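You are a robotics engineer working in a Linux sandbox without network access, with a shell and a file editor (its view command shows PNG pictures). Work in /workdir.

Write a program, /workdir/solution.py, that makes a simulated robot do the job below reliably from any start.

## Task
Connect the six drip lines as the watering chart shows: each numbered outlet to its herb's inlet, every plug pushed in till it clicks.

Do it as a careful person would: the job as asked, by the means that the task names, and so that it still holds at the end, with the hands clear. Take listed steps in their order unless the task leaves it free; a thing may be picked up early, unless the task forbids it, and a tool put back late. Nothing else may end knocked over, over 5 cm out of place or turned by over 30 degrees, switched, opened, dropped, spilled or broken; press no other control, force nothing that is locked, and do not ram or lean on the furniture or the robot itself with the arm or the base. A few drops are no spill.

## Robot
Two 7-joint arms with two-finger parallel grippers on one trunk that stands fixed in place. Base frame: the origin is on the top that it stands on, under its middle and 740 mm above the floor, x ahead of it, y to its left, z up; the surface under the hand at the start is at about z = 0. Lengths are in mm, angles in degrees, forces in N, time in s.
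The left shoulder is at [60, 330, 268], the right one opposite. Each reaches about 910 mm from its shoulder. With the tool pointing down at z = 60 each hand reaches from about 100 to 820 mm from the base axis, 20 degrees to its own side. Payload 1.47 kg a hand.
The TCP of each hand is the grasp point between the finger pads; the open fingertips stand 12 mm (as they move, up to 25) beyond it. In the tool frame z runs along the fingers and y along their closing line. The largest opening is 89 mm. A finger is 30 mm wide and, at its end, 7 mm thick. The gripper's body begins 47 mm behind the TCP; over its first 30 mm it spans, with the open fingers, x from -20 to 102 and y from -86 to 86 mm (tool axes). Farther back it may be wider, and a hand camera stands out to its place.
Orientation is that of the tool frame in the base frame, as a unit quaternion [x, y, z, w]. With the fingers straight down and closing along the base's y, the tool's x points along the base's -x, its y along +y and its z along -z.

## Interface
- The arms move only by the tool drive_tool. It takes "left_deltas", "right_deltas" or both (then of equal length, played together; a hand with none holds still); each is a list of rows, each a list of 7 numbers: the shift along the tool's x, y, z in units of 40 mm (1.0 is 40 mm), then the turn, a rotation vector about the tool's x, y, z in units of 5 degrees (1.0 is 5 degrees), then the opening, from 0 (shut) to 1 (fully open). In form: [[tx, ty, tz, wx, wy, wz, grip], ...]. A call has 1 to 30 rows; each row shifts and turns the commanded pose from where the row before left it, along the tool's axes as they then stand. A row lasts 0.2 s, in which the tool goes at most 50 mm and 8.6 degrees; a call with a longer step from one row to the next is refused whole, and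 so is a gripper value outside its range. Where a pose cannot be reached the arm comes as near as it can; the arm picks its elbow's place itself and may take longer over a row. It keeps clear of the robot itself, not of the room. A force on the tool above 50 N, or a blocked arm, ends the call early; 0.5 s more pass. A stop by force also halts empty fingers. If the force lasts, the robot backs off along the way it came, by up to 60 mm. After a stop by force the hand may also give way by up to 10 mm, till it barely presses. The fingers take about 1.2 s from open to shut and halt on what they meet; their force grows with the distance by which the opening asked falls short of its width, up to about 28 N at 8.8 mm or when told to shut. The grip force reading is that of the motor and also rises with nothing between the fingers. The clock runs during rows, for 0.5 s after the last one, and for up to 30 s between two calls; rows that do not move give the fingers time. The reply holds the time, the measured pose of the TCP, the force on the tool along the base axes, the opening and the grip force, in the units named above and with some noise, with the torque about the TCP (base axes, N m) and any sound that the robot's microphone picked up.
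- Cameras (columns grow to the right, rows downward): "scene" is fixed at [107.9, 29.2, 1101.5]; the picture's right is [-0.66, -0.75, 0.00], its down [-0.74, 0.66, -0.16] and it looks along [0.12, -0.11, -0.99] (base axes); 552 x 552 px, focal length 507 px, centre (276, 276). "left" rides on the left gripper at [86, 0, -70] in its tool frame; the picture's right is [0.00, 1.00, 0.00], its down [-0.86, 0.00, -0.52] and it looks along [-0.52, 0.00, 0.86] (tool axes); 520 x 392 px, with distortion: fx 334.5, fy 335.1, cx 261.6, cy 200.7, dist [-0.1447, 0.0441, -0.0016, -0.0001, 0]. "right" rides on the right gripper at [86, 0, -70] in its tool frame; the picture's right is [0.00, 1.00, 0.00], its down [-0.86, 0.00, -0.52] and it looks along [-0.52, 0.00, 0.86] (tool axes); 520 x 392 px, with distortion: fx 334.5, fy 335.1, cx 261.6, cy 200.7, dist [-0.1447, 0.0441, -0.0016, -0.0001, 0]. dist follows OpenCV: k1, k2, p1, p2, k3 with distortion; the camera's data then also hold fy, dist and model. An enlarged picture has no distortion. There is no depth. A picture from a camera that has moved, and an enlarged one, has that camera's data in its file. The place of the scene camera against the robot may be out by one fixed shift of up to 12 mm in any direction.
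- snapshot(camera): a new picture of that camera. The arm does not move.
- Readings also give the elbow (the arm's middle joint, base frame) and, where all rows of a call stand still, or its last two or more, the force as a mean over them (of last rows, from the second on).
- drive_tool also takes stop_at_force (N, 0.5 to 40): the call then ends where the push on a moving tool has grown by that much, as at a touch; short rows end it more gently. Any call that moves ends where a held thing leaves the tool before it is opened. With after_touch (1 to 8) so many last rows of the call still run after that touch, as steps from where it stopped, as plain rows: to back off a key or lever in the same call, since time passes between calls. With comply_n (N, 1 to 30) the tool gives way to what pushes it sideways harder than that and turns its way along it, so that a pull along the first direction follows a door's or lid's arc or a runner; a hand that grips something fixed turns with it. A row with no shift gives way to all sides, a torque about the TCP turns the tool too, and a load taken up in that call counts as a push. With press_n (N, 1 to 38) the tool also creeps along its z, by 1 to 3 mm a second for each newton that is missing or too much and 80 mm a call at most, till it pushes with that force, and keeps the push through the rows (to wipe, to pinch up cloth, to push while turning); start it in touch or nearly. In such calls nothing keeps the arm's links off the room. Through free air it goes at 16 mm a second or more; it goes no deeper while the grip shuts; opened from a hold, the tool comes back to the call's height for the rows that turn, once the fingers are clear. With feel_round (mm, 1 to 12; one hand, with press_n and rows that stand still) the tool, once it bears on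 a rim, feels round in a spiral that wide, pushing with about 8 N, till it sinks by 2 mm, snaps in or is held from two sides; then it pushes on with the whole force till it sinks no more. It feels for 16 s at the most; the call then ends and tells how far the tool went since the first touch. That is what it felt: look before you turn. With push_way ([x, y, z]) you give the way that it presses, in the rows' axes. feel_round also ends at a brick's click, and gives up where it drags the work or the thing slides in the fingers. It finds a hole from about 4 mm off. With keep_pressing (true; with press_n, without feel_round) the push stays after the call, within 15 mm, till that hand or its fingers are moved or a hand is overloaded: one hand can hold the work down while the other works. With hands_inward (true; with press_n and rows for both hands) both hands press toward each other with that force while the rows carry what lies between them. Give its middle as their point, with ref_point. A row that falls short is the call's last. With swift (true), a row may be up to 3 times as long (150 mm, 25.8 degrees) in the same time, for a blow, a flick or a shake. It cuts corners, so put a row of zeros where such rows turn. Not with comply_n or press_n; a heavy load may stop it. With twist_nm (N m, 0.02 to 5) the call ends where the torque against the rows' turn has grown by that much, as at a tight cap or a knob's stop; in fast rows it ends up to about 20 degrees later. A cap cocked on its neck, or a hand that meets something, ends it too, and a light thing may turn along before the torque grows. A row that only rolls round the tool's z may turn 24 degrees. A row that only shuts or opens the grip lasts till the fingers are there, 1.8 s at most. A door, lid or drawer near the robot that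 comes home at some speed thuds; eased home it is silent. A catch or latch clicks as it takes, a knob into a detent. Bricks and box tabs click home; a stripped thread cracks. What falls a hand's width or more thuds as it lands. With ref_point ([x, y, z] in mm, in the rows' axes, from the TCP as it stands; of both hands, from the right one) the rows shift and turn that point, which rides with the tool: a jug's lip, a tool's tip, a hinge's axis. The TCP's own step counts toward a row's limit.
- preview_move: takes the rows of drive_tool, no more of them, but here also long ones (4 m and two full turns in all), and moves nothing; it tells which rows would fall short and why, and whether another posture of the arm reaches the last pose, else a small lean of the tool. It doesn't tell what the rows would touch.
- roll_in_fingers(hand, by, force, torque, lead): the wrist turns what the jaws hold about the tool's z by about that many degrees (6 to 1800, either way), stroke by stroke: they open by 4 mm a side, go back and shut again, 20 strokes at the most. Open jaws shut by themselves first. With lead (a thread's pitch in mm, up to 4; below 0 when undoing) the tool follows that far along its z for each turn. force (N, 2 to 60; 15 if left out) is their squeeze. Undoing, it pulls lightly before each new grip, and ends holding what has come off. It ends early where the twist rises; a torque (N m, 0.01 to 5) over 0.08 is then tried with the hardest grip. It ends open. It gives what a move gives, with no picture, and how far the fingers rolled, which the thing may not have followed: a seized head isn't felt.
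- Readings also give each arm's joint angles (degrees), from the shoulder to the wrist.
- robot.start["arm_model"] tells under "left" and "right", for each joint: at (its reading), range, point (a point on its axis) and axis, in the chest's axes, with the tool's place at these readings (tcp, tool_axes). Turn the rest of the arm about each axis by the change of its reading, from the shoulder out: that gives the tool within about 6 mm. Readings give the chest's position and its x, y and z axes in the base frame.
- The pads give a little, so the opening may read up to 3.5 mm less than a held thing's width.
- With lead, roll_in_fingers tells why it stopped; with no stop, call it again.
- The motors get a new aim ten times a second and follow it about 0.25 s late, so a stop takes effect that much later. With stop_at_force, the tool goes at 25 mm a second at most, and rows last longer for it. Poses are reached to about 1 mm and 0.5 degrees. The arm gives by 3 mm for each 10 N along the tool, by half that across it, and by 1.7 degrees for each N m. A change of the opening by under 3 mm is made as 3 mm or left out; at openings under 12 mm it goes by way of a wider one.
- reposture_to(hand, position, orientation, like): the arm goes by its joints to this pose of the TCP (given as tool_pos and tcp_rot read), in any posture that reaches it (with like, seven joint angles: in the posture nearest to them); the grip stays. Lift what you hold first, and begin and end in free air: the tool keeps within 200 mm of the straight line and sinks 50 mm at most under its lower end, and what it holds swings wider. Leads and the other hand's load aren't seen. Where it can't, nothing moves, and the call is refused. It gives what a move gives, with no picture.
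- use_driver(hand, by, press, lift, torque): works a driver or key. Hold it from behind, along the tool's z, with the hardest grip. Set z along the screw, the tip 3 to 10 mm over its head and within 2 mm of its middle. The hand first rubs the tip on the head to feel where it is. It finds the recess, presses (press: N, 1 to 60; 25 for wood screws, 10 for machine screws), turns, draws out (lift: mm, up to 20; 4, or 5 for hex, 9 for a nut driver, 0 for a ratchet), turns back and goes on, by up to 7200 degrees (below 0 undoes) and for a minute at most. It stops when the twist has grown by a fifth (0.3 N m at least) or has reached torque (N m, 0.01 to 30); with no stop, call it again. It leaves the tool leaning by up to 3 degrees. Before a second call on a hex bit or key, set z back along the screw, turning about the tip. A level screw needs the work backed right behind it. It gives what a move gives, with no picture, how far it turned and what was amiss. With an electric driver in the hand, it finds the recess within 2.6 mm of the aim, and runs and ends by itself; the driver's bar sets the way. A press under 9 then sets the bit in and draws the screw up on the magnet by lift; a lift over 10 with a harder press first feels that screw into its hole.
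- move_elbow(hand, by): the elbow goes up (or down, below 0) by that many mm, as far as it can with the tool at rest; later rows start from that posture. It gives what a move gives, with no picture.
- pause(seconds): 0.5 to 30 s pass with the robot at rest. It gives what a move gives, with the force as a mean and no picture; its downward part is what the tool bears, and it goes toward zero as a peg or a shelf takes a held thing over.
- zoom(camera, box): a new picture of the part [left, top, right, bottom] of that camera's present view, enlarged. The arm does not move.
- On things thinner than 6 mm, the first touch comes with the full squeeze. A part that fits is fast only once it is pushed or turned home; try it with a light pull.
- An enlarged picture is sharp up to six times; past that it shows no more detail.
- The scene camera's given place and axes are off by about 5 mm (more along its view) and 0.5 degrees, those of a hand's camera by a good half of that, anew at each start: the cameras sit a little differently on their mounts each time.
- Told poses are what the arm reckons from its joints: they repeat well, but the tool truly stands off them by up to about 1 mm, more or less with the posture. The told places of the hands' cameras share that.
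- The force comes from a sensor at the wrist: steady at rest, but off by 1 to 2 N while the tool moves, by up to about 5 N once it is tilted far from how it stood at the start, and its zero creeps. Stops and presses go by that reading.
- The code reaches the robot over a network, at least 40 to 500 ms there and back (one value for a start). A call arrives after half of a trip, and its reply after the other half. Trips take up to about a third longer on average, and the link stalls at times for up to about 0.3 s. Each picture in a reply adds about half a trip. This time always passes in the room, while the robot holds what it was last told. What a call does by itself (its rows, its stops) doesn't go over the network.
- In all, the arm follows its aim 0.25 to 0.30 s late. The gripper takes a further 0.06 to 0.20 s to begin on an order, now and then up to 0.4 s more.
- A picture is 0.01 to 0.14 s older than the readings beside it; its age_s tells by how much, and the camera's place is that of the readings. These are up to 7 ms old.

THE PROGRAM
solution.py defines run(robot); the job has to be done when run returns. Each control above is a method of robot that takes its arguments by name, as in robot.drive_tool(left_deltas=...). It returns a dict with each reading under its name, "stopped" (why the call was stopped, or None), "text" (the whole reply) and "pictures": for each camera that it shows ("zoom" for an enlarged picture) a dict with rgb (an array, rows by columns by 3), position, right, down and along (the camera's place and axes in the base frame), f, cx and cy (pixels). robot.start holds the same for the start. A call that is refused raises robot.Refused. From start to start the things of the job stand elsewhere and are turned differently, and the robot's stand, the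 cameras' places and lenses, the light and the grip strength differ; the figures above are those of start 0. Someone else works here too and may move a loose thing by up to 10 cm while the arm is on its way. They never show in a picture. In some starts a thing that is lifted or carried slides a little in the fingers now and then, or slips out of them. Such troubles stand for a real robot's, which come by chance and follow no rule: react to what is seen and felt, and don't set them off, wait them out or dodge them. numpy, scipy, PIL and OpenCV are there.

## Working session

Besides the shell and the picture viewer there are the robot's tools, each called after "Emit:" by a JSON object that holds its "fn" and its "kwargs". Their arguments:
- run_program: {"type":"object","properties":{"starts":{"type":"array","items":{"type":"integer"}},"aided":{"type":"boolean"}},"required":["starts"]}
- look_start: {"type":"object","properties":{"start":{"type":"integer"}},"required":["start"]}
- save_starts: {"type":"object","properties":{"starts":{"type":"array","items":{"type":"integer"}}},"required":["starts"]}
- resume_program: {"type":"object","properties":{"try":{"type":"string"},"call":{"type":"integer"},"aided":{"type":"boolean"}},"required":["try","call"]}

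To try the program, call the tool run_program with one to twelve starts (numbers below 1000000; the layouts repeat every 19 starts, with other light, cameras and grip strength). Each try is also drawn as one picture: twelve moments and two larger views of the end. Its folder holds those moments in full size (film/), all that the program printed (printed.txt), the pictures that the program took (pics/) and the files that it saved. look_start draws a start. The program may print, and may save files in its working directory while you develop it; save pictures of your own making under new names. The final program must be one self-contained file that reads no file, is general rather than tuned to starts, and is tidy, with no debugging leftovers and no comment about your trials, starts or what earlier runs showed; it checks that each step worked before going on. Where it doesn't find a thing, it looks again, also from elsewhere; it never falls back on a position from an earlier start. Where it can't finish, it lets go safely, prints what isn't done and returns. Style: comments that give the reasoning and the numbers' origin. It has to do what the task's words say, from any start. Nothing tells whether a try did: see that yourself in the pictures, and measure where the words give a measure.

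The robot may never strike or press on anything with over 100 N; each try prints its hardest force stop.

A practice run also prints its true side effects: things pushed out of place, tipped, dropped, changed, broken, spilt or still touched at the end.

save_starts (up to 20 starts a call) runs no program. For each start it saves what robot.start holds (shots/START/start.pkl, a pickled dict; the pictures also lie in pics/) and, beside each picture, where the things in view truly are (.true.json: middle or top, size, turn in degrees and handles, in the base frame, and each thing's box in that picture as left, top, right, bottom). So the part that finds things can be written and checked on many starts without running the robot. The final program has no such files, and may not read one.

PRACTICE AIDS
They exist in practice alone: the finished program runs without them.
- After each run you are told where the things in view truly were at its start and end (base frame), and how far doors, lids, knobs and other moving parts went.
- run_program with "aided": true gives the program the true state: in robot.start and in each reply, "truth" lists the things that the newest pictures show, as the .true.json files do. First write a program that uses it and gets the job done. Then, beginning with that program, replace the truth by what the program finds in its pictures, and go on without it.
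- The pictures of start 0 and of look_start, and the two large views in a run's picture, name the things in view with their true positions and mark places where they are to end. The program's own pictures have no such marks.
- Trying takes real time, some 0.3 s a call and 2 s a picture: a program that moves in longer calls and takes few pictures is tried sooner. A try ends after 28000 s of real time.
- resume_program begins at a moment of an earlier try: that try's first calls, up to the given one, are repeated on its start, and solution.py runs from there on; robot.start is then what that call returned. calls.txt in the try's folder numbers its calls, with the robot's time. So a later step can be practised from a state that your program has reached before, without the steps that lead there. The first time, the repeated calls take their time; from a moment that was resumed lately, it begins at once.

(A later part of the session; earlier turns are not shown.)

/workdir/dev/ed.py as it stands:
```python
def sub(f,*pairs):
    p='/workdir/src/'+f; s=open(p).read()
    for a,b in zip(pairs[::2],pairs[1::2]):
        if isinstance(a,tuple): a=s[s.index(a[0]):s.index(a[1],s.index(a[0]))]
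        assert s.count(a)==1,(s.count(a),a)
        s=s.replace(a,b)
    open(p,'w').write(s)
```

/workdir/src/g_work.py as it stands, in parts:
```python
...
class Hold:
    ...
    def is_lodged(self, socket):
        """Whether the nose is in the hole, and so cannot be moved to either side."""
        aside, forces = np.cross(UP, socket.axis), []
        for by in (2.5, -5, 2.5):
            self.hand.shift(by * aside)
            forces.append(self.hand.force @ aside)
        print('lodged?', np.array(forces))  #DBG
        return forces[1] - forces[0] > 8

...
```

```bash
cd /workdir; cat src/h_job.py; cat dev/rec.py
```

```text
# --------------------------------------------------------------- the whole job

@dataclass
class Step:
    plug: Plug
    socket: Socket
    action: str                    # "connect"; or first "shift" the plug or "pull" its line to a better place
    grip: Grip = PLAIN
    hand: Hand = None
    folded: bool = False


class Job:
    def __init__(self, robot):
        self.link = Link(robot)
        self.hands = {1: Hand(self.link, "left"), -1: Hand(self.link, "right")}
        self.sockets = []
        self.middle = np.zeros(3)  # of the outlets
        self.plans = {}            # the newest plan of each side
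        self.loose = {1: [], -1: []}
        self.tried = []            # all steps so far

    def park(self, hand):
        """Have a hand wait off to its side, and farther out if the rig stands toward that side."""
        position, axes = hand.parking
        hand.travel((position + max(hand.side * self.middle[1], 0) * heading(90 * hand.side), axes))

    def use(self, side, opening=FULL_OPENING, folded=False):
        """A hand that is ready to work. One arm works at a time."""
        self.park(self.hands[-side])
        hand = self.hands[side]
        hand.asked = opening
        hand.settle(folded)
        return hand

    def side_of(self, point):
        return 1 if point[1] > self.middle[1] else -1

    def off_middle(self, point):
        return abs(point[1] - self.middle[1])

    # ---- looking

    def survey(self, stagger, first):
        """Find the sockets along the whole front, and read from the chart which belong together."""
        views = []
        for side in (first, -first):
            hand = self.use(side)
            hand.mount_error = np.zeros(3)
            own = []
            # The views aim beyond the mat, 155 mm apart, so that each socket is in two pictures
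            # at least. The outer ones turn outward with the arm, which spares the last joint.
            for y in (535, 380, 225, 70):
                aim = np.array([440 + stagger, side * (y - stagger), 230])
                yaw = side * max(side * yaw_of(aim - hand.foot) + 5, 0)
                hand.travel(hand.pose_for_eye(aim - 200 * heading(yaw), attitude(yaw, 22)))
                own.append((hand.snapshot(), hand.axes))
            hand.mount_error = mount_error(hand.camera, [view for view, _ in own])
            print('mount', hand.mount_error)  #DBG
            for view, axes in own:
                view.eye += axes @ hand.mount_error
                views.append(view)
        sockets = make_sockets(find_rings(views), views)
        self.middle = np.mean([socket.centre for socket in sockets if socket.is_outlet], 0)
        # The chart stands on the back of the outlets' box.
        hand.travel(hand.pose_for_eye(self.middle + [-250, stagger, 330], attitude(0, 40)))
        pair_sockets(sockets, read_chart(hand.snapshot(), self.middle + [95, 0, 55]), views)
        self.sockets = sockets
        for s in sockets: print(s.name, s.centre, '%.1f' % yaw_of(s.axis), s.partner.name)  #DBG

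    def look_over(self, side, again=False):
        """Find the loose plugs on one side of the outlets. Looking again, from elsewhere, adds to them."""
        hand = self.use(side)
        # The camera looks straight down between the open fingers, and is clear of its own arm.
        centre = at_height(self.middle + [-160, side * 280, 0], LYING)
        eye = centre + ([-50, -side * 90, 440] if again else [10, 0, 480])
        hand.travel(hand.pose_for_eye(eye, attitude(90 * side, -22 if again else -31, -7 * side * again)))
        corners = np.array([[i, j, 0] for i in (160, -160) for j in (150, -150)])
        views = [hand.zoom(centre + [0, y, 0] + corners) for y in (-145, 145)]
        plan = self.plans[side] = Plan(views, centre - [190, 310, 0], centre + [190, 310, 0], LYING, self.middle[0])
        found = [plug for colour in COLOURS for plug in plan.plugs(colour) if self.is_loose(plug, plan)]
        if again:
            found += [old for old in self.loose[side] if not any(old.is_near(plug, 15) for plug in found)]
        self.loose[side] = found
        print('loose', side, ' '.join('%s(%d,%d|%d %.2f %d)' % (p.colour[0], p.centre[0], p.centre[1], p.yaw, p.clarity, plan.obstacle(PLAIN.soles(p), p, found)) for p in self.loose[side]))  #DBG
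        PLANS.append((len(self.link.robot.log) - 1, side, plan.corner, cv2.imencode('.jpg', np.uint8(np.clip(plan.rgb * plan.seen[..., None], 0, 255)))[1]))  #DBG

    def is_loose(self, plug, plan):
        """Not a plug that sits in its socket, nor a part of the robot's white feet."""
        return (not any(s.colour == plug.colour and np.linalg.norm(plan.view.onto(s.seat, plan.z) - plug.centre) < 22
                        for s in self.sockets)
                and all(np.linalg.norm(plug.centre - hand.foot) > 75 for hand in self.hands.values())
                and plug.centre[0] < self.middle[0] - 3)

    def inspect(self):
        """Look at every plug that was put in. One that is not home any more is pressed again, or struck off."""
        for i in range(0, len(self.sockets), 3):
            group = [socket for socket in self.sockets[i:i + 3] if socket.colour]
            if group:
                seats = np.array([socket.seat for socket in group])
                hand = self.use(self.side_of(seats[0]))
                hand.travel(hand.pose_for_eye(seats.mean(0) + [-140, 0, 175], attitude(0, TILT)))
                view = hand.zoom(seats, 35)
                for socket in group:
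                    socket.gap = gap_at(socket, view)
                    if socket.gap > FLUSH:
                        hand.asked = 2 * BODY_RADIUS + PLAY
                        hand.travel(raised(PLAIN.pose(socket.seat - 6 * socket.axis, socket.yaw), 50))
                        secure(hand, socket)

    # ---- choosing

    def namesakes(self, plug):
        return [other for other in self.loose[1] + self.loose[-1]
                if other.colour == plug.colour and not other.is_near(plug, 30)]

    def sockets_for(self, plug):
        """The sockets that this plug may go to, each with a cost that sets the order of the work.

        A line that is carried back over one that lies on it hooks round it and
        may not reach. So all first ends go to outlets, beginning with the line
        next to the rig, and then the second ends to inlets, from the middle out.
        The lines lie staggered: the ends that stick out go first, which bares
        the others. A left end takes the left socket of its pair, so that no
        line has to be turned round.
        """
        used = [socket for socket in self.sockets if socket.colour == plug.colour]
        if used:
            return [(180 + self.off_middle(s.partner.centre) / 2, s.partner) for s in used if not s.partner.colour]
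        side, outer = self.side_of(plug.centre), True
        other = max(self.namesakes(plug), key=lambda p: p.clarity, default=None)
        if other:
            side = np.sign(plug.centre[1] - other.centre[1])
            outer = side == self.side_of((plug.centre + other.centre) / 2)
        order = (self.middle[0] - plug.centre[0]) / 1.5 + 50 * (not outer)
        return [(order + 90 * (not s.is_outlet) - side * (s.centre[1] - self.middle[1]) / 50, s)
                for s in self.sockets
                if not s.colour and not s.partner.colour and side * (s.centre[1] - s.partner.centre[1]) > 0]

    def arms_for(self, start, goal, margin=4):
        """The ways to carry something from one tool pose to another, as (effort, hand, folded), easiest first."""
        if not is_clear(start, self.middle - margin * heading(0)):
            return []
        ways = []
        for hand, folded in itertools.product(self.hands.values(), (False, True)):
            # A wrist is folded only near its foot. It then stands 130 mm out beyond
            # the hand, where the tallest plant must not be.
            if folded and (np.linalg.norm(hand.arm_line(start)) > 330 or start[0][0] > self.middle[0] - 130):
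                continue
            effort = hand.effort(start, goal, folded)
            if effort < np.inf:
                ways.append((effort, hand, folded))
        return sorted(ways, key=lambda way: way[0])

    def tried_on(self, plug):
        """The steps that were of no use, since this plug still lies where it lay."""
        return [step for step in self.tried if step.plug.is_near(plug, 12)]

    def steps_for(self, plug, socket, side):
        """What could be done with a plug, as (cost, step). What has been of no use costs more each time."""
        plan, tried = self.plans[side], self.tried_on(plug)
        covered = plan.cover(plug, NOSE + 2 * BODY_HALF + BOOT) > NOSE + 3
        options = [(22, Step(plug, socket, "pull"))]
        for action, grip in [("connect", PLAIN), *(("shift", grip) for grip in GRIPS)]:
            start, goal = grip.pose(plug.centre, plug.yaw), PLAIN.pose(socket.seat, socket.yaw)
            # A line under a finger can be rolled away, a plug cannot.
            obstacle = plan.obstacle(grip.soles(plug), plug, self.loose[side])
            cost = 25 * covered + np.interp(obstacle, [0, 2 * LINE_RADIUS, 14], [0, 5, 35])
            cost += 25 * any(grip.pinches(plug, other) for other in self.loose[side])
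            if action == "shift":
                goal, cost = start, cost + 12 + grip.tilt / 9 + 2 * (grip.turn % 90 != 0)
            options += [(cost + effort / 10, Step(plug, socket, action, grip, hand, folded))
                        for effort, hand, folded in self.arms_for(start, goal, -2 if grip.by_ends else 4)]
        # A line has two plugs: one that is less clear than two others is hardly real.
        clearer = (sum(other.clarity > plug.clarity for other in self.namesakes(plug))
                   + sum(s.colour == plug.colour for s in self.sockets))
        doubt = 300 * max(0.7 - plug.clarity, 0) + 400 * (clearer >= 2) + 3 * len(tried) ** 2
        for cost, step in options:
            alike = [old for old in tried if (old.action, old.grip.by_ends) == (step.action, step.grip.by_ends)]
            same = [old for old in alike if old.grip.turn == step.grip.turn]
            same += [old for old in same if (old.grip, old.hand, old.folded) == (step.grip, step.hand, step.folded)]
            yield cost + doubt + 10 * len(alike) + 3 * len(same), step

    def steps_to_clear(self, plug, side):
        """What could be done ahead of its turn with a plug that is in the way, as (cost, step)."""
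        moved = sum(step.plug.colour == plug.colour and step.action != "connect" for step in self.tried)
        for _, socket in sorted(self.sockets_for(plug), key=lambda option: option[0])[:1]:
            for cost, step in self.steps_for(plug, socket, side):
                # A line to an outer inlet would lie across the ends that have yet to be carried inward.
                if step.action != "connect" or self.off_middle(socket.centre) < TANGLE + 40:
                    yield cost + 5 * moved ** 2, step

    def best_step(self):
        options = []
        for side, plugs in self.loose.items():
            for plug in plugs:
                burden = self.plans[side].burden(plug, plugs)
                if burden: print('   burden', burden.colour, 'on', plug.colour, side)  #DBG
                for order, socket in self.sockets_for(plug):
                    options += [(order + 45 * bool(burden) + cost, step)
                                for cost, step in self.steps_for(plug, socket, side)]
                    if burden:
                        options += [(order + cost, step) for cost, step in self.steps_to_clear(burden, side)]
                # A plug that has got among the loops is fetched out before more lines bury it.
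                if self.off_middle(plug.centre) < TANGLE:
                    options += self.steps_to_clear(plug, side)
        return min(options, key=lambda option: option[0])[1] if options else None

    def choose(self):
        """The best next step, by a fresh look at both sides, and by a second one while a plug is missing."""
        first = self.side_of(self.tried[-1].plug.centre) if self.tried else 1
        for again in (False, True):
            for side in (-first, first) if again else (first, -first):
                self.look_over(side, again)
            known = [socket.colour for socket in self.sockets]
            known += [plug.colour for plug in self.loose[1] + self.loose[-1] if plug.clarity > 0.65]
            if all(known.count(colour) >= 2 for colour in COLOURS):
                break
        return self.best_step()

    def free_spot(self, step, pulled=None):
        """A near place where the plug would lie with room round it, and from where an arm can plug it in."""
        plug = step.plug
        side = self.side_of(plug.centre if step.socket.is_outlet else step.socket.centre)
        plan, own_plan = self.plans[side], self.plan_of(plug)
        spots = plan.points[::6, ::6][plan.seen[::6, ::6]]
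        x, y, _ = (spots - self.middle).T
        spots = spots[(x > -235) & (x < -80) & (np.abs(y) > TANGLE + 40) & (np.abs(y) < 480)]
        shifts = (spots - plug.centre) * [1, 1, 0]
        lengths = np.linalg.norm(shifts, axis=1)
        cost = (lengths / 100) ** 2 + (lengths < 35) + np.linalg.norm(spots - step.socket.centre, axis=1) / 300
        cost += 30 * plan.share(plan.others(plug.colour), spots, plug.axis, range(-44, 33, 4), range(-28, 29, 4))
        # The line will run about straight from a point well behind the plug. It should neither
        # cross the other loose ends nor be bowed, since then it springs back.
        root = own_plan.end_of(own_plan.follow(plug.colour, plug.centre, 240))
        line = root + (spots - root)[:, None] * np.linspace(0.15, 1, 80)[:, None]
        for colour in {other.colour for other in self.loose[side]} - {plug.colour}:
            cost += 2.5 * plan.at(plan.masks[colour].round(), line).max(1)
        cost += np.maximum(np.linalg.norm(plug.centre - root) - np.linalg.norm(spots - root, axis=1), 0) / 50
        # Toward the mat's middle line, since the plug springs part of the way back.
        cost += ((spots[:, 0] - self.middle[0] + 155) / 65) ** 2
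        if pulled is not None:
            cost += 2 * np.maximum(0.7 - unit(shifts) @ pulled, 0)
        goal = PLAIN.pose(step.socket.seat, step.socket.yaw)
        for spot in spots[np.argsort(cost)]:
            there = step.grip.pose(spot, plug.yaw)
            if step.hand and not (is_clear(there, self.middle - 10 * heading(0))
                                  and step.hand.effort(there, there, step.folded) < np.inf):
                continue
            # Let go, the plug swings as its line wills.
            if all(self.arms_for(PLAIN.pose(spot, plug.yaw + swing), goal) for swing in (0, 15, -15)):
                return spot
        raise Setback("there is no free place on the mat")

    def plan_of(self, plug):
        return self.plans[1 if plug in self.loose[1] else -1]

    # ---- doing

    def pull(self, step):
        """Take the line as near to its plug as the fingers fit, and bring the plug to a free place."""
        plug, plan = step.plug, self.plan_of(step.plug)

        def pinch(place, way):
            return at_height(place, MAT + FINGER_REACH), attitude(yaw_of(way))

        # Where pulling was of no use, a place farther along is taken.
        least = 60 * sum(old.action == "pull" for old in self.tried_on(plug)[:-1])
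        holds = [hold for hold in plan.holds_on_line(plug, plug.centre, 300)
                 if np.linalg.norm(hold[0] - plug.centre) > least % 240]
        for (place, way), facing in itertools.product(holds, (1, -1)):
            arms = self.arms_for(pinch(place, facing * way), pinch(place, facing * way))
            if arms:
                break
        else:
            raise Setback(f"the fingers fit nowhere round the {plug.colour} line")
        _, hand, folded = arms[0]
        self.use(hand.side, LINE_OPENING, folded).travel(look_pose(hand, place, yaw_of(facing * way)))
        close = Plan([hand.zoom(place, 55)], place - 60, place + 60, MAT + LINE_RADIUS, self.middle[0])
        holds = [(spot, along * np.sign(along @ way)) for spot, along in close.holds_on_line(plug, place, 30)]
        holds = [(spot, along) for spot, along in holds if is_clear(pinch(spot, facing * along), self.middle)]
        if not holds:
            raise Setback(f"the fingers do not fit round the {plug.colour} line")
        place, way = holds[0]
        if not any(reach_down(hand, pinch(place, facing * way)) for _ in range(2)):
            raise Setback(f"the fingers find no room at the {plug.colour} line")
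        hand.set_opening(LINE_RADIUS)
        print('pinched', place, hand.position, hand.opening)  #DBG
        if not LINE_RADIUS < hand.opening < 3.2 * LINE_RADIUS:
            raise Setback(f"the {plug.colour} line is not in the fingers")
        # A short end is stiff and goes where the hand goes; a long one can only be pulled.
        length = np.linalg.norm(place - plug.centre)
        shift = at_height(self.free_spot(step, -way if length > 65 else None) - plug.centre, 0)
        # The plug is first drawn out backward from under whatever lies across it.
        cover = plan.cover(plug, min(length, 65) + BODY_HALF + NOSE)
        start = hand.position
        drawn, goal = (start - way * (cover + 12 * (cover > 0)), hand.axes), (start + shift, hand.axes)
        print('shift', shift, 'length %.0f' % length, 'drawn', drawn[0] - hand.position)  #DBG
        if not hand.drive(raised(hand.pose, 8), raised(drawn, 8), raised(drawn, 35), raised(goal, 35),
                          raised(goal, 4), step=10, stop_at_force=5):
            # A taut line would stay caught on the fingers.
            hand.shift(20 * unit(start - hand.position), step=5, stop_at_force=10)
        let_go(hand)

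    def approach(self, step):
        """Bring the step's hand over its plug and look at that closely: (plug, view)."""
        plug, grip = step.plug, step.grip
        hand = self.use(step.hand.side, grip.widths[1] + PLAY, step.folded)
        above = look_pose(hand, plug.centre, plug.yaw)
        if step.action == "shift" or not is_clear(above, self.middle):
            above = raised(grip.pose(plug.centre, plug.yaw), 95)
        hand.travel(above)
        plug, view = examine(hand, plug, self.plan_of(plug).view, self.middle[0])
        print('close', plug.centre, 'yaw %.1f pitch %.1f roll %.1f clarity %.2f' % (plug.yaw, plug.pitch, plug.roll, plug.clarity), TRUE(hand, plug))  #DBG
        # At its ends the fingertips stand out less than the plug itself, so there they need no margin.
        if not is_clear(grip.pose(plug.centre, plug.yaw), self.middle + 2 * grip.by_ends * heading(0)):
            raise Setback(f"the {plug.colour} plug lies too close to the boxes")
        return plug, view

    def shift(self, step):
        """Take a plug that cannot be plugged in from where it lies, and lay it in a better place."""
        spot = self.free_spot(step)
        plug, view = self.approach(step)
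        goal = step.grip.pose(spot, plug.yaw)
        pick(step.hand, step.grip, plug, [view], [goal])
        lay_down(step.hand, goal, 25)

    def connect(self, step):
        hand, socket = step.hand, step.socket
        plug, view = self.approach(step)
        onward = [PLAIN.pose(at_height(socket.seat - STAGING * socket.axis, CARRY), socket.yaw),
                  PLAIN.pose(socket.centre, socket.yaw)]
        hold = Hold(hand, pick(hand, PLAIN, plug, [view], onward))
        origin = hand.pose
        # A line that is plugged in at its other end is not tugged: 5 N may pull a plug out. But where
        # it drags through other lines, each new try may pull a little harder.
        tries = sum(old.action == "connect" and old.socket is socket for old in self.tried)
        pull = (2 if socket.partner.colour else 5) + min(2 * tries, 10)
        try:
            # Backward first, or the nose may lift a line that hangs before it.
            hold.carry(raised(origin, 3), (origin[0] - 15 * heading(plug.yaw) + 8 * UP, origin[1]),
                       raised(origin, CARRY - hold.plug.centre[2]))
            if hand.opening > 2 * BODY_RADIUS + 0.1:
                raise Setback(f"something else came up with the {plug.colour} plug")
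            hold.carry(*hand.sweep(hand.pose, hold.before(socket)), stop_at_force=pull)
            if not any(hold.insert(socket) for _ in range(3)):
                raise Setback(f"the {plug.colour} plug did not click into {socket.name}")
        except Setback:
            # Back the way it came, which leaves the lines in their order; but not up onto another line.
            hold.check()
            if hold.depth(socket) > -40:
                hold.carry(hold.before(socket))
            lay_down(hand, origin if plug.centre[2] < LYING + 4 else PLAIN.pose(self.free_spot(step), plug.yaw), 50)
            raise
        socket.colour = plug.colour
        let_go(hand)
        secure(hand, socket)
        if not socket.colour:
            raise Setback(f"the {plug.colour} plug did not stay in {socket.name}")

    def recover(self):
        """After a setback: hands open and up, whatever they were doing."""
        for hand in self.hands.values():
            if hand.position[2] < 70 or hand.asked < 10:
                let_go(hand)

    def work(self):
        for hand in self.hands.values():
            # The hands may start above the plants: up first, then back.
            x, y, z = hand.position
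            hand.move((np.array([x, y, max(z, 300)]), hand.axes),
                      (np.array([min(x, hand.foot[0] + LANE + 40), y, 320]), hand.axes))
        # Each new try looks from other places, and at the chart with the other hand's camera.
        for stagger, first in ((0, -1), (25, 1), (-25, -1), (40, 1)):
            try:
                self.survey(stagger, first)
                break
            except Setback as setback:
                print(f"Looking again: {setback}.")
        for _ in range(6 * len(self.sockets)):
            try:
                if all(socket.colour for socket in self.sockets) or "pop" in self.link.sounds:
                    self.link.sounds = ""
                    self.inspect()
                    if all(socket.colour for socket in self.sockets):
                        return
                step = self.choose()
                if not step:
                    return
                print('STEP t=%.0f' % self.link.state['time'], step.action, step.plug.colour, step.plug.centre, (step.socket.name, step.hand and step.hand.name, step.folded), step.grip.turn, step.grip.tilt)  #DBG
                self.tried.append(step)
                {"connect": self.connect, "shift": self.shift, "pull": self.pull}[step.action](step)
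            except Setback as setback:
                print(f"Trying again: {setback}.")
                self.recover()
                self.n = getattr(self, 'n', 0) + 1  #DBG
                if self.n > MAXFAIL: return  #DBG


def run(robot):
    job = Job(robot)
    try:
        job.work()
    except Setback as setback:
        print(f"Stopped: {setback}.")
    with contextlib.suppress(Setback):
        job.recover()
        for hand in job.hands.values():
            job.park(hand)
    undone = [socket.name for socket in job.sockets if not socket.is_done]
    if not job.sockets:
        print("Not done: the sockets or the chart could not be made out, so no line is connected.")
    elif undone:
        print(f"Not done: no plug is home in {', '.join(undone)}.")
    else:
        print("All six lines are connected as the chart shows.")


# ---- development recorder
import pickle as _pk, traceback as _tb
_run = run
class _Rec:
    def __init__(s, r):
        s.r = r; s.start = r.start; s.Refused = r.Refused; s.log = [('start', {}, s._pack(r.start))]
    def _pack(s, rep):
        rep = dict(rep)
        rep['pictures'] = {k: dict(v, rgb=cv2.imencode('.png', np.asarray(v['rgb'], np.uint8))[1]) for k, v in rep.get('pictures', {}).items()}
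        return rep
    def __getattr__(s, name):
        def f(**k):
            try: rep = getattr(s.r, name)(**k)
            except s.r.Refused as e:
                s.log.append((name, k, {'refused': str(e)})); raise
            s.log.append((name, k, s._pack(rep))); s.last = rep
            return rep
        return f
def run(robot):
    r = _Rec(robot)
    import builtins
    globals()['print'] = lambda *a: builtins.print(f'[{len(r.log)-1}]', *a)
    np.set_printoptions(precision=1, suppress=True, linewidth=200)
    try: _run(r)
    except Exception: _tb.print_exc(); print(_tb.format_exc())
    finally:
        _pk.dump(r.log, open('log.pkl', 'wb'))
        _pk.dump(PLANS, open('plans.pkl', 'wb'))
        builtins.print(' ' * 2600)
PLANS = []
MAXFAIL = 16
def TRUE(hand, p):
    t = [t for t in hand.link.robot.last.get('truth', []) if t['name'] == p.colour + ' plug']
    t = min(t, key=lambda t: np.linalg.norm(t['centre'] - p.centre), default=None)
    return 'true %s tilt %s' % (t['centre'] - p.centre - p.axis, t.get('tilt')) if t and np.linalg.norm(t['centre'] - p.centre) < 60 else ''
```

```bash
cd /workdir; cat src/d_fit.py src/e_rig.py; cat dev/ed.py
```

```text
# ------------------------------------------------- fitting shapes to pictures

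def blur(image, sigma):
    return cv2.GaussianBlur(np.asarray(image, np.float32), (0, 0), sigma)


def search(score, start, spread, rounds=8, count=400):
    """Maximise a vectorised score by the cross-entropy method: (best, its score)."""
    rng = np.random.default_rng(0)
    best = np.array(start, float)
    tries = best + rng.standard_normal((3 * count, len(best))) * spread
    for _ in range(rounds):
        tries[0] = best
        scores = score(tries)
        elite = tries[np.argsort(-scores)[:count // 8]]
        best = elite[0]
        # Spread about the best try, not the mean, so the search does not close in too early.
        mix = rng.standard_normal((count, len(elite))) / np.sqrt(len(elite))
        tries = elite[:len(elite) // 4].mean(0) + 0.9 * mix @ (elite - best)
    return best, float(scores.max())


def across(view, image, a, b, inside, gap, count=7):
    """Mean step of an image across the segments a-b, inner side minus outer, and their lengths in px."""
    t = ((np.arange(count) + 0.5) / count)[:, None]
    ua, ub = view.project(a), view.project(b)
    if view.dist.any():
        uv = view.project(a[..., None, :] + (b - a)[..., None, :] * t)
    else:
        uv = ua[..., None, :] + (ub - ua)[..., None, :] * t
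    normal = unit(ub - ua)[..., ::-1] * [1, -1]
    normal *= np.sign((normal * (view.project(inside) - ua)).sum(-1, keepdims=True))
    offset = gap * normal[..., None, :]
    step = sample(image, uv + offset) - sample(image, uv - offset)
    return step.mean(2), np.linalg.norm(ub - ua, axis=-1)


def mount_error(camera, views):
    """How far the camera sits from its given place, in tool axes, judged by the open fingers.

    In the mean of several pictures the dark fingers stay and the background fades.
    """
    grey = np.mean([view.rgb.mean(2) for view in views], 0)
    edges = np.concatenate([FINGER_EDGES, FINGER_EDGES * [1, -1, 1]])
    inside = np.array([[4, 46 * np.sign(edge[0, 1]), -4] for edge in edges])
    shift = np.zeros(3)
    for sigma, spread in ((2.5, 3.5), (0.8, 0.5)):
        image = blur(grey, sigma)

        def score(shifts):
            s = shifts[:, None]
            step, _ = across(camera, image, edges[:, 0] - s, edges[:, 1] - s, inside - s, sigma)
            return np.sqrt(np.maximum(-step, 0)).mean(1)

        shift, _ = search(score, shift, spread)
    return shift


# ------------------------------------------------------ sockets and the chart

@dataclass(eq=False)
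class Socket:
    centre: np.ndarray
    axis: np.ndarray = None        # the way a plug goes in
    name: str = ""
    is_outlet: bool = False
    partner: "Socket" = None       # the socket that the chart joins it to
    colour: str = None             # of the plug that is in it
    gap: float = np.inf            # between that plug's body and the face, as last seen
    pressed: int = 0               # how often a plug in it had to be pushed again

    @property
    def yaw(self):
        return yaw_of(self.axis)

    @property
    def is_done(self):
        return self.gap < CLICKED

    @property
    def seat(self):
        """The middle of a plug's body when it is home."""
        return self.centre - BODY_HALF * self.axis


def ring_response(rgb):
    """How much each place of a 1 mm grid looks like a brass ring around a dark hole."""
    light = rgb.mean(2)
    brass = blur((rgb[..., 1] - rgb[..., 2]) / (blur(light, 6) + 20), 0.7)

    def around(image, radius):
        angles = np.radians(np.arange(0, 360, 30))
        return np.array([np.roll(image, (round(radius * np.sin(a)), round(radius * np.cos(a))), (0, 1))
                         for a in angles])

    # Two thirds of the way round, the ring has to be yellower than both its sides.
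    ring = around(brass, (RING_INNER + RING_OUTER) / 2) - np.maximum(around(brass, RING_OUTER + 3), brass)
    return blur(np.sort(ring, 0)[3:8].mean(0), 0.7)


def find_rings(views):
    """The twelve places where at least two views agree on a ring, or fewer if some are missing."""
    depths = np.arange(150, 251, 3) + min(view.eye[0] for view in views)
    heights = np.arange(10, 90)
    ys = np.arange(-700, 700)
    volume = np.zeros((len(depths), len(heights), len(ys)), np.float32)
    for layer, x in zip(volume, depths):
        votes = np.zeros((len(views),) + layer.shape, np.float32)
        for vote, view in zip(votes, views):
            near = view.sees(np.stack(np.broadcast_arrays(x, ys, heights.mean()), -1))
            points = np.stack(np.broadcast_arrays(x, ys[near], heights[:, None]), -1)
            vote[:, near] = ring_response(view.colours(points)) * view.sees(points, 12)
        layer[:] = np.sort(votes, 0)[-2]
    best, rings, strengths = volume.max(0), [], []
    for _ in range(13):
        row, column = np.unravel_index(best.argmax(), best.shape)
        rings.append(np.array([depths[volume[:, row, column].argmax()], ys[column], heights[row]], float))
        strengths.append(best[row, column])
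        best[:, max(column - 20, 0):column + 21] = 0
    print('ring strengths', np.round(np.float64(strengths), 2).tolist())  #DBG
    return [ring for ring, s in zip(rings[:12], strengths) if s > max(1.2 * strengths[12], 0.03)]


def spokes(axis, angles):
    """Unit vectors round a level axis; the one at 90 degrees points up."""
    angles = np.radians(angles)[:, None]
    return np.cos(angles) * np.cross(UP, axis) + np.sin(angles) * UP


def fit_ring(views, centre, axis, spread):
    """The middle of a socket from the edges of its ring and rim, and how clearly they show."""
    circle = spokes(axis, np.arange(0, 360, 12))
    for gap, spread in ((1.0, spread), (0.4, 0.5)):
        images = []
        for view in views:
            px_per_mm = view.focal[0] / np.linalg.norm(centre - view.eye)
            rgb = blur(view.rgb, max(0.7 * gap * px_per_mm, 0.5))
            images.append((rgb[..., 1] - rgb[..., 2], rgb.mean(2)))

        def score(centres):
            total = 0
            for view, (brass, light) in zip(views, images):
                def on(image, radius):
                    return sample(image, view.project(centres[:, None] + radius * circle))
                steps = [on(brass, RING_OUTER - gap) - on(brass, RING_OUTER + gap),
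                         on(brass, RING_INNER + gap) - on(brass, RING_INNER - gap),
                         on(light, RIM) - (on(light, RIM - 1.2) + on(light, RIM + 1.2)) / 2]
                total = total + np.mean([np.arcsinh(step / 10).mean(1) for step in steps], 0)
            return total / len(views)

        centre, clarity = search(score, centre, spread)
    return centre, clarity


def make_sockets(rings, views):
    """Sockets from left to right. Those of one box share a face, whose normal they get."""
    sockets = []
    for ring in sorted(rings, key=lambda ring: -ring[1]):
        nearest = sorted(views, key=lambda view: view.aside(ring))[:3]
        centre, _ = fit_ring([v for v in nearest if v.sees(ring, 12)], ring, heading(0), 1.5)
        sockets.append(Socket(centre))
    for socket in sockets:
        # Outlets stand 35 mm apart, inlets 98 mm.
        socket.is_outlet = any(0 < np.linalg.norm(socket.centre - other.centre) < 60 for other in sockets)
    if len(sockets) != 12 or sum(socket.is_outlet for socket in sockets) != 6:
        raise Setback("six outlets and six inlets were not found")
    for _, box in itertools.groupby(sockets, lambda socket: socket.is_outlet):
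        box = list(box)
        x, y, _ = np.array([socket.centre for socket in box]).T
        slope = np.polyfit(y, x, 1)[0] if len(box) > 1 else 0.0
        for socket in box:
            socket.axis = unit([1.0, -slope, 0.0])
    return sockets


def blobs(mask, least):
    """Boxes (left, top, width, height, area) of the mask's parts, and the mask without smaller ones."""
    _, labels, stats, _ = cv2.connectedComponentsWithStats(mask.astype(np.uint8))
    keep = 1 + np.flatnonzero(stats[1:, 4] >= least)
    return stats[keep], np.isin(labels, keep)


def otsu(values):
    return cv2.threshold(np.clip(values, 0, 255).astype(np.uint8), 0, 255, cv2.THRESH_OTSU)[0]


def glyph(ink, mask):
    """A word or digit cut out and brought to one size, so that a dot product compares two."""
    if not len(rows):
        raise Setback("some writing could not be made out")
    cut = ink[rows.min():rows.max() + 1, columns.min():columns.max() + 1]
    small = blur(cv2.resize(cut, (96, 24), interpolation=cv2.INTER_AREA), 1.3)
    return unit((small - small.mean()).ravel())


def without_rim(mask):
    """The mask without those parts that touch its border."""
    labels, _ = ndimage.label(mask)
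    return mask & ~np.isin(labels, np.concatenate([labels[0], labels[-1], labels[:, 0], labels[:, -1]]))


def read_label(socket, views):
    """The white digit or word on the face above a socket, seen square on."""
    view = min(views, key=lambda view: view.aside(socket.centre))
    half = 17 if socket.is_outlet else 48          # half way to the next socket
    left, up = np.meshgrid(np.arange(half, -half, -0.4), np.arange(46, 9, -0.4))
    points = socket.centre + left[..., None] * np.cross(UP, socket.axis) + up[..., None] * UP
    ink = view.colours(points).min(2)
    return glyph(ink, without_rim(blobs(ink > otsu(ink), 60)[1]))


def read_chart(view, foot):
    """The chart's rows as (digit, word). A row is a dark tile with a digit, an arrow and a word."""
    # Seen square on; the board leans back by about 20 degrees.
    lean = np.array([np.sin(np.radians(20)), 0, np.cos(np.radians(20))])
    left, up = np.meshgrid(np.arange(220, -220, -0.6), np.arange(380, -50, -0.6))
    points = foot + left[..., None] * heading(90) + up[..., None] * lean
    grey = view.colours(points).mean(2)
    paper = blur(cv2.morphologyEx(blur(grey, 1.5), cv2.MORPH_CLOSE, np.ones((91, 91))), 10)
    ink = 1 - grey / paper
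    marks, dark = blobs(ink > 0.3, 60)
    x, y, w, h, area = marks.T
    # Tiles measure about 40 by 33 mm and stand in one column.
    tiles = marks[(w > 50) & (w < 90) & (h > 42) & (h < 80) & (area > 0.6 * w * h)]
    tiles = [t for t in tiles if (np.abs(tiles[:, 0] - t[0]) < 30).sum() >= 4]
    if len(tiles) != 6:
        raise Setback("the chart's six rows were not found")
    rows = []
    for left, top, width, height, _ in sorted(tiles, key=lambda tile: tile[1]):
        tile = np.s_[top + 2:top + height - 2, left + 2:left + width - 2]
        # Blur may open the tile above and below its digit, but not to the digit's sides.
        flanked = (dark[tile].cumsum(1) > 5) & (dark[tile][:, ::-1].cumsum(1) > 5)[:, ::-1]
        digit = glyph(-ink[tile], blobs(flanked & ~dark[tile], 60)[1])
        in_row = (x > left + width) & (np.abs(y + h / 2 - top - height / 2) < height / 4) & (h < height)
        row = marks[in_row & (h > height / 6)]
        row = row[np.argsort(row[:, 0])]
        if len(row) < 2:
            raise Setback("a row of the chart could not be read")
        # The word follows the arrow and ends at the first gap wider than those between letters.
        gaps = row[2:, 0] - row[1:-1, 0] - row[1:-1, 2]
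        letters = row[1:2 + int(np.argmax(np.append(gaps > height / 3, True)))]
        mask = np.zeros_like(dark)
        for lx, ly, lw, lh, _ in letters:
            mask[ly:ly + lh, lx:lx + lw] = True
        rows.append((digit, glyph(ink, mask)))
    return rows


def pair_sockets(sockets, rows, views):
    """Join outlets to inlets by matching the chart's writing to the labels above the sockets."""
    chosen = []
    for column, is_outlet in enumerate((True, False)):
        group = [socket for socket in sockets if socket.is_outlet == is_outlet]
        likeness = np.array([row[column] for row in rows]) @ np.array([read_label(s, views) for s in group]).T
        order = linear_sum_assignment(-likeness)[1]
        print('likeness', np.round(likeness[np.arange(6), order], 2).tolist(), 'next', np.round(np.sort(likeness, 1)[:, -2], 2).tolist(), order)  #DBG
        if (likeness.argmax(1) != order).any():
            raise Setback("the chart's writing does not match the labels clearly")
        for i, socket in enumerate(group):
            socket.name = f"{'outlet' if is_outlet else 'inlet'} {i + 1} from the left"
        chosen.append([group[i] for i in order])
    for outlet, inlet in zip(*chosen):
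        outlet.partner, inlet.partner = inlet, outlet


def sub(f,*pairs):
    p='/workdir/src/'+f; s=open(p).read()
    for a,b in zip(pairs[::2],pairs[1::2]):
        if isinstance(a,tuple): a=s[s.index(a[0]):s.index(a[1],s.index(a[0]))]
        assert s.count(a)==1,(s.count(a),a)
        s=s.replace(a,b)
    open(p,'w').write(s)
```

```bash
cd /workdir; cat src/f_plug.py; cut -c1-170 runs/034*/printed.txt | head -30
```

```text
# ------------------------------------------------------------ plugs and lines

@dataclass(eq=False)
class Plug:
    colour: str
    centre: np.ndarray
    axis: np.ndarray               # toward the nose
    roll: float = 0.0              # 0 with a flat side down
    clarity: float = 0.0           # how well the pictures bear this pose out

    @property
    def yaw(self):
        return yaw_of(self.axis)

    @property
    def pitch(self):
        return float(np.degrees(np.arcsin(self.axis[2])))

    @property
    def tip(self):
        return self.centre + (BODY_HALF + NOSE) * self.axis

    def is_near(self, other, within):
        return self.colour == other.colour and np.linalg.norm(self.centre - other.centre) < within

    def carried(self, before, after):
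        """This plug after the tool that holds it went from one pose to another."""
        turn = after[1] @ before[1].T
        return replace(self, centre=after[0] + turn @ (self.centre - before[0]), axis=turn @ self.axis)


def disc(radius):
    return cv2.getStructuringElement(cv2.MORPH_ELLIPSE, (2 * radius + 1, 2 * radius + 1))


def balanced(rgb):
    """The picture without its colour cast, taking the mat, table and fingers as grey."""
    pixels = rgb.reshape(-1, 3)
    top = pixels.max(1)
    grey = pixels[(pixels.min(1) > 0.7 * top) & (top > 30) & (top < 245)]
    return rgb / np.median(grey / grey.mean(1, keepdims=True), 0) if len(grey) else rgb


class Plan:
    """Pictures from one place, redrawn as seen from above in squares of 1 mm, with a mask for each colour.

    The boxes, from x = front on, are left out: the planters have nearly the orange line's colour.
    White is sought a little farther, since that line lies next to them and may get pushed up to them.
    """

    def __init__(self, views, low, high, z, front):
        self.view, self.z = views[0], z
        self.corner = np.round(low[:2])
        x, y = np.meshgrid(np.arange(self.corner[0], high[0]), np.arange(self.corner[1], high[1]))
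        self.points = np.stack([x, y, np.full_like(x, z)], -1)
        seen = np.array([view.sees(self.points) for view in views])
        beyond = x - self.view.onto(front * heading(0), z)[0]
        self.seen = seen.any(0) & (beyond < 6)
        rgb = balanced(np.choose(seen.argmax(0)[..., None],
                                 [sample(blur(view.rgb, 0.6), view.project(self.points)) for view in views]))
        self.rgb = rgb  #DBG
        hue, purity, light = cv2.split(cv2.cvtColor(rgb, cv2.COLOR_RGB2HSV))
        nearest = np.argmin([np.abs(wrap(hue - h)) for h in HUES.values()], 0)
        chroma = purity * light
        vivid = (purity > 0.2) & (chroma > np.maximum(28, 0.4 * cv2.dilate(chroma, np.ones((5, 5))))) & (beyond < 0)
        masks = {}
        for i, colour in enumerate(HUES):
            mask = vivid & (nearest == i)
            # A glint bleaches a plug's top face: light gaps belong to a colour where it is thicker than a line.
            closed = cv2.morphologyEx(np.uint8(mask), cv2.MORPH_CLOSE, np.ones((9, 9)))
            thick = cv2.morphologyEx(closed, cv2.MORPH_OPEN, disc(5)) > 0
            masks[colour] = mask | (thick & ~vivid & (light > blur(light, 3)))
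        self.masks = {colour: np.float32(mask & self.seen) for colour, mask in masks.items()}
        # White is what is narrow and clearly lighter than the ground around it. This mask is
        # graded, or a strip of light table would break up into pieces that look like plugs.
        pale = np.uint8(np.clip(rgb.min(2), 0, 255))
        ground = np.maximum(cv2.morphologyEx(blur(pale, 1.5), cv2.MORPH_OPEN, np.ones((25, 25))),
                            cv2.medianBlur(pale, 51))
        whiteness = np.interp((pale - ground) / np.maximum(255 - ground, 40), [0.18, 0.45], [0, 1])
        self.masks["white"] = np.float32(whiteness * (self.seen & (purity < 0.2) & ~np.any(list(masks.values()), 0)))
        self.taken = np.max(list(self.masks.values()), 0).round()

    def others(self, colour):
        return self.taken - self.masks[colour].round()

    def at(self, image, points):
        return sample(image, points[..., :2] - self.corner)

    def share(self, mask, centres, axes, along, aside):
        """How much of a grid of points, laid out about each centre and axis, lies in the mask."""
        a, b = (np.ravel(v)[:, None] for v in np.meshgrid(along, aside))
        axes = np.reshape(axes, (-1, 1, 3))
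        return self.at(mask, np.reshape(centres, (-1, 1, 3)) + a * axes + b * np.cross(UP, axes)).mean(1)

    def plugs(self, colour):
        """Thick pieces of one colour that end on one side and go on thinly on the other."""
        # Where another line parts this colour it may be hiding it, which counts for a good half.
        closed = cv2.morphologyEx(self.masks[colour], cv2.MORPH_CLOSE, disc(8))
        mask = np.maximum(self.masks[colour], 0.6 * closed * cv2.dilate(self.others(colour), disc(2)))
        thick = cv2.distanceTransform(np.uint8(mask.round()), cv2.DIST_L2, 3)
        spots = self.points[(thick > 5) & (thick < 13) & (thick > cv2.dilate(thick, np.ones((5, 5))) - 1)]
        if not len(spots):
            return []
        ways = np.array([heading(yaw) for yaw in range(0, 360, 8)])
        centres, axes = np.repeat(spots, len(ways), 0), np.tile(ways, (len(spots), 1))
        soft = blur(mask, 1.0)

        def share(along, aside):
            return self.share(soft, centres, axes, along, aside)

        fit = (share([-11, -6, 0, 6, 11], [-5.5, 0, 5.5]) + 0.5 * share([-17, -21, -25], [0]) - 0.5
               - 0.6 * share([17, 21, 25], [-3, 0, 3]) - 0.4 * share([-17, -21, -25], [-7.5, 7.5])
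               - 0.4 * share([-9, 0, 9], [-12, 12]))
        found = []
        while fit.max() > 0.5:
            best = fit.argmax()
            found.append(Plug(colour, centres[best], axes[best], clarity=float(fit[best])))
            fit[np.linalg.norm(centres - centres[best], axis=1) < 24] = 0
        return found

    def obstacle(self, soles, plug, plugs):
        """How tall the thing is that the fingers' soles would land on beside one of the plugs; 0 if there is none."""
        heights = 2 * LINE_RADIUS * (self.at(self.taken, soles) > 0.7)
        for other in plugs:
            along, aside, _ = ((soles - other.centre) @ about_z(other.yaw)).T
            body = (np.abs(along + 2) < BODY_HALF + 5) & (np.abs(aside) < BODY_RADIUS + 4)
            # The dark nose is in no mask.
            nose = (np.abs(along - BODY_HALF - NOSE / 2) < NOSE / 2) & (np.abs(aside) < 2.5)
            heights[nose | body & (self.at(self.masks[other.colour], soles) > 0.7)] = 14 * (other is not plug)
        return np.percentile(heights * (MAT + heights > soles[:, 2]), 97)

    def cover(self, plug, length):
        """How far back from its tip, within that length, a plug is crossed by other lines; 0 if it is not."""
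        back = np.arange(1, length)
        return back[self.at(self.others(plug.colour), plug.tip - back[:, None] * plug.axis) > 0.5].max(initial=0)

    def follow(self, colour, start, farthest, gap=10):
        """How far along its line from start each square of a colour is, over gaps where other lines cross it.

        Infinite off the line and beyond farthest.
        """
        own = self.masks[colour].round()
        line = cv2.dilate(own, disc(gap // 2))
        reached = line * (np.linalg.norm(self.points[..., :2] - start[:2], axis=-1) < 6)
        distance = np.zeros_like(own)
        for _ in range(0, farthest, 3):
            distance += 3 * (reached == 0)
            reached = line * cv2.dilate(reached, disc(3))
        return np.where(own * reached > 0, distance, np.inf)

    def end_of(self, distance):
        """The last point of a line as it was followed."""
        found = np.isfinite(distance)
        return self.points.reshape(-1, 3)[np.where(found, distance, -1).argmax()]

    def burden(self, plug, plugs):
        """The one of the plugs whose loose end lies across this plug's line, and would be scooped up with it."""
        bare = self.follow(plug.colour, plug.centre, 210, gap=2)
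        if not ((bare > 200) & np.isfinite(bare)).any():
            crossing = np.linalg.norm(self.points - self.end_of(bare), axis=-1) < 8
            for other in plugs:
                if other.colour != plug.colour and self.follow(other.colour, other.centre, 180)[crossing].min() < 180:
                    return other
        return None

    def holds_on_line(self, plug, start, farthest):
        """Where the fingers fit round a plug's line, not far along it from start: (place, way to start), best first."""
        own, distance = self.masks[plug.colour].round(), self.follow(plug.colour, start, farthest + 20)
        # Spread a little to the sides, so that it can be read next to the line too.
        distance = ndimage.minimum_filter(np.minimum(distance, farthest + 20), 9)
        # The fingers, 30 mm wide, have to come down behind the boot.
        behind = np.linalg.norm(self.points - plug.centre, axis=-1) > BODY_HALF + BOOT + 20
        spots = self.points[(blur(own, 1.5) > 0.85) & behind & (distance <= farthest)]
        if not len(spots):
            return []
        ways = np.array([heading(yaw) for yaw in range(0, 180, 6)])
        centres, axes = np.repeat(spots, len(ways), 0), np.tile(ways, (len(spots), 1))
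        straight = self.share(blur(own, 1.5), centres, axes, np.arange(-15, 16, 3), [-1.5, 1.5])
        blocked = self.share(self.taken, centres, axes, np.arange(-18, 19, 3), np.outer([1, -1], [7, 11, 14.5]))
        axes *= np.where(self.at(distance, centres + 9 * axes) > self.at(distance, centres - 9 * axes), -1, 1)[:, None]
        cost = self.at(distance, centres) / 200 - straight + 10 * blocked
        return [(centres[i], axes[i]) for i in np.argsort(cost) if straight[i] > 0.7 and blocked[i] < 0.01]


def prism(poses):
    """Corners (n, 2 ends, 6, 3) and face normals (n, 8, 3) of plug bodies at (x, y, z, yaw, pitch, roll)."""
    frames = Rotation.from_euler("ZYX", poses[:, 3:] * [1, -1, 1], degrees=True).as_matrix()
    radial = spokes(heading(0), np.arange(0, 360, 30))
    ends = np.array([[-1.0, 0, 0], [1.0, 0, 0]])
    corners = BODY_HALF * ends[:, None] + BODY_RADIUS * radial[::2]
    return (poses[:, None, None, :3] + np.einsum("nij,ekj->neki", frames, corners),
            np.einsum("nij,kj->nki", frames, np.vstack([radial[1::2], ends])))


def edge_match(view, image, gap, tint, poses):
    """How well the edges of bodies at these poses lie on edges in the picture, with the tint inside."""
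    k = np.arange(6)
    # Each of the 18 edges as its two corners and the two faces that meet in it.
    first, second = np.r_[k, k, k + 6], np.r_[k + 6, (k + 1) % 6, (k + 1) % 6 + 6]
    face_a, face_b = np.r_[k, k, k], np.r_[(k - 1) % 6, 0 * k + 6, 0 * k + 7]
    corners, normals = prism(poses)
    corners = corners.reshape(-1, 12, 3)
    facing = (normals * unit(view.eye - corners[:, np.r_[k, 0, 6]])).sum(-1)
    # Faces fade out as they turn away, so that the score has no jumps.
    shown = np.clip(0.5 + 4 * facing, 0, 1)
    a, b = shown[:, face_a], shown[:, face_b]
    step, length = across(view, image, corners[:, first], corners[:, second], poses[:, None, :3], gap, 5)
    edge = np.maximum(a, b) * np.arcsinh(np.linalg.norm(step, axis=-1) / 10)
    outline = np.abs(a - b) * np.arcsinh(np.maximum(step @ tint, 0) / 10)
    return (length * (edge + outline)).sum(1) / (length * np.maximum(a, b)).sum(1)


def fit_plug(views, plug, spread):
    """The plug's pose in the pictures, sought within about spread (mm and degrees) of the given one."""
    tint = np.full(3, 1 / 3)
    if plug.colour in HUES:
        tint = unit(np.cos(np.radians(HUES[plug.colour] - np.array([0, 120, 240]))))
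    guess, spread = np.array([*plug.centre, plug.yaw, plug.pitch, plug.roll]), np.array(spread, float)
    scales = [view.focal[0] / np.linalg.norm(plug.centre - view.eye) for view in views]
    # The body looks the same every 60 degrees, so two rolls cover all where the roll is open.
    fits = [(guess + [0, 0, 0, 0, 0, roll], 0) for roll in (0, 30) if roll < 3 * spread[5]]
    # From blurred to sharp (mm).
    for gap, reach in ((1.4, 1.0), (0.6, 0.5), (0.22, 0.2)):
        images = [blur(view.rgb, max(0.8 * gap * scale, 0.6)) for view, scale in zip(views, scales)]

        def score(poses):
            match = [edge_match(view, image, max(gap * scale, 0.8), tint, poses)
                     for view, image, scale in zip(views, images, scales)]
            off = np.abs(poses - guess) / spread
            # A blurred picture says little about depth and pitch: there the guess counts for more.
            return np.mean(match, 0) - 0.02 * gap ** 2 * (off[:, :5] ** 2).sum(1) - np.maximum(off - 3, 0).sum(1)

        fits = [search(score, pose, spread * reach, rounds=6, count=240) for pose, _ in fits]
        if reach == 1.0:
            fits.append((guess, 0))    # in case that the blurred picture misled
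    pose, clarity = max(fits, key=lambda fit: fit[1])
    axis = np.cos(np.radians(pose[4])) * heading(pose[3]) + np.sin(np.radians(pose[4])) * UP
    return replace(plug, centre=pose[:3], axis=axis, roll=(pose[5] + 30) % 60 - 30, clarity=clarity)


[6] lodged? [-3.5  4.4  1.2]
                                                                                                                                                                          
```

```bash
cd /workdir; python3 - <<'E'
exec(open('/workdir/dev/ed.py').read())
sub('g_work.py', "return forces[1] - forces[0] > 8", "return forces[1] - forces[0] > 5")
E
python3 dev/mkpress.py 032_start122 612; cat src/*.py dev/rec.py dev/t_press.py > solution.py; cat dev/t_press.py
```

```text
def _run(robot):
    link = Link(robot)
    hand = Hand(link, "left"); hand.mount_error = np.array([0.9, -3.1, -0.4]); hand.asked = 0
    socket = Socket(np.array([438.5, 229.8, 43.0]), heading(0.5), "x", False, colour="red")
    hold = Hold(hand, Plug("red", socket.seat, socket.axis)); hand.ease(-3 * socket.axis)
    if PLAIN.holds(hand) and not hold.is_lodged(socket): return
    let_go(hand)
    secure(hand, socket)
    print(socket.gap, [(t['centre'], t.get('tilt')) for t in robot.last['truth'] if t['name'] == "red plug"])
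```

Emit:
{"fn": "resume_program", "kwargs": {"try": "032_start122", "call": 612, "aided": true}}

```text
start 122: the program ran to its end; ended at 1073 s after 32 calls; force stops 0; side effects: none; picture: runs/035_start122/film.png
truly, at the start (base frame, mm): red drip line middle [213.0, -107.0, 5.0]; red plug middle [206.0, 200.0, 9.0], turned -104.0 degrees; red plug middle [219.0, -414.0, 9.0], turned -44.0 degrees; blue drip line middle [243.0, -25.0, 5.0]; blue plug middle [240.0, 282.0, 9.0], turned -136.0 degrees; blue plug middle [246.0, -333.0, 9.0], turned -100.0 degrees; yellow drip line middle [276.0, -93.0, 5.0]; yellow plug middle [278.0, 215.0, 9.0], turned -44.0 degrees; yellow plug middle [273.0, -400.0, 9.0], turned -112.0 degrees; green drip line middle [318.0, -14.0, 5.0]; green plug middle [319.0, 293.0, 9.0], turned -77.0 degrees; green plug middle [317.0, -321.0, 9.0], turned -78.0 degrees; orange drip line middle [332.0, -85.0, 5.0]; orange plug middle [334.0, 222.0, 9.0], turned -41.0 degrees; orange plug middle [330.0, -392.0, 9.0], turned -110.0 degrees; white drip line middle [370.0, -25.0, 5.0]
truly, at the end (base frame, mm): red drip line middle [288.0, 90.0, 24.0]; red plug middle [428.0, 230.0, 42.0], turned -102.0 degrees; red plug middle [428.0, 30.0, 42.0], turned 71.0 degrees; blue drip line middle [306.0, -187.0, 21.0]; blue plug middle [428.0, -150.0, 42.0], turned -109.0 degrees; blue plug middle [428.0, -350.0, 42.0], turned -95.0 degrees; yellow drip line middle [321.0, -4.0, 17.0]; yellow plug middle [275.0, 255.0, 9.0], turned 9.0 degrees; yellow plug middle [428.0, -42.0, 42.0], turned 15.0 degrees; green drip line middle [300.0, -82.0, 20.0]; green plug middle [428.0, -78.0, 42.0], turned -20.0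 degrees; green plug middle [307.0, -280.0, 9.0], turned 176.0 degrees; orange drip line middle [349.0, -51.0, 37.0]; orange plug middle [428.0, 130.0, 42.0], turned -90.0 degrees; orange plug middle [428.0, -114.0, 42.0], turned 120.0 degrees; white drip line middle [356.0, -129.0, 19.0]
```

```bash
cd /workdir; cut -c1-170 $(ls -d runs/0* | tail -1)/printed.txt; python3 dev/mkpress.py 030_start103 345; cat src/*.py dev/rec.py dev/t_press.py > solution.py; cat dev/t_press.py
```

```text
[6] lodged? [-3.5  4.2  1.1]
[9] seated? x red [-2.2 -0.4 -2.6] clarity 3.27 gap 4.1 5.1 edge 1.5
[11] touched [ 4.   0.3 -0.3] [-0.4  0.3  0.2] True
[12] wiped [  3.7   0.7 -42.1] [ 0.2  0.3 -0.1] False
[14] behind [-49.2  -1.4  14.7] 8.8 [0.3 0.2 0. ]
[14]    press [-49.2  -1.4  14.7] 8.8 [0. 0. 0.]
[15]    press [-47.   -0.8  15.2] 9.2 [-0.1  0.5 -0.1]
[16]    press [-44.   -0.9  14.8] 8.8 [-0.5  0.3 -0.1]
[17]    press [-43.7  -1.   14.8] 8.8 [-4.3  0.2  1. ]
[18]    press [-43.5  -0.9  14.7] 8.8 [-8.2  1.   2.3]
[19]    press [-43.5  -0.9  14.7] 8.8 [-13.2   0.9   1.2]
[20]    press [-43.4  -0.9  15. ] 8.8 [-16.8  -1.3   2.9]
[21]    press [-43.2  -1.   15. ] 8.8 [-20.8  -0.3   3.2]
[22]    press [-43.1  -0.7  15.1] 8.8 [-25.7   1.    3.8]
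[23]    press [-41.   -0.1  15.9] 9.2 [-23.1   1.5   3.4]
[24] heard snap
[24]    press [-39.    0.1  16.5] 9.2 [-25.5   0.6   4.3]
[25]    press [-38.9   0.3  16.6] 9.2 [-30.8  -0.4   4. ]
[26]    press [-38.8   0.2  16.7] 9.2 [-33.5   0.7   3.1]
[27]    press [-38.8   0.4  16.8] 9.2 [-39.   -0.4   4.5]
[29] back [-40.4   0.3  19.4] 8.8 [-2.2  0.8 -1.2]
[32] seated? x red [ 1.7  0.2 -0.8] clarity 3.15 gap -0.9 0.2 edge 1.8
[32] 0.2 [([428.0, 230.0, 42.0], 90), ([428.0, 30.0, 42.0], 90)]
                                                                                                                                                                          

def _run(robot):
    link = Link(robot)
    hand = Hand(link, "left"); hand.mount_error = np.array([-0.7, -1.1, -0.6]); hand.asked = 0
    socket = Socket(np.array([437.5, -149.5, 42.7]), heading(0.1), "x", True, colour="blue")
    hold = Hold(hand, Plug("blue", socket.seat, socket.axis)); hand.ease(-3 * socket.axis)
    if PLAIN.holds(hand) and not hold.is_lodged(socket): return
    let_go(hand)
    secure(hand, socket)
    print(socket.gap, [(t['centre'], t.get('tilt')) for t in robot.last['truth'] if t['name'] == "blue plug"])
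```

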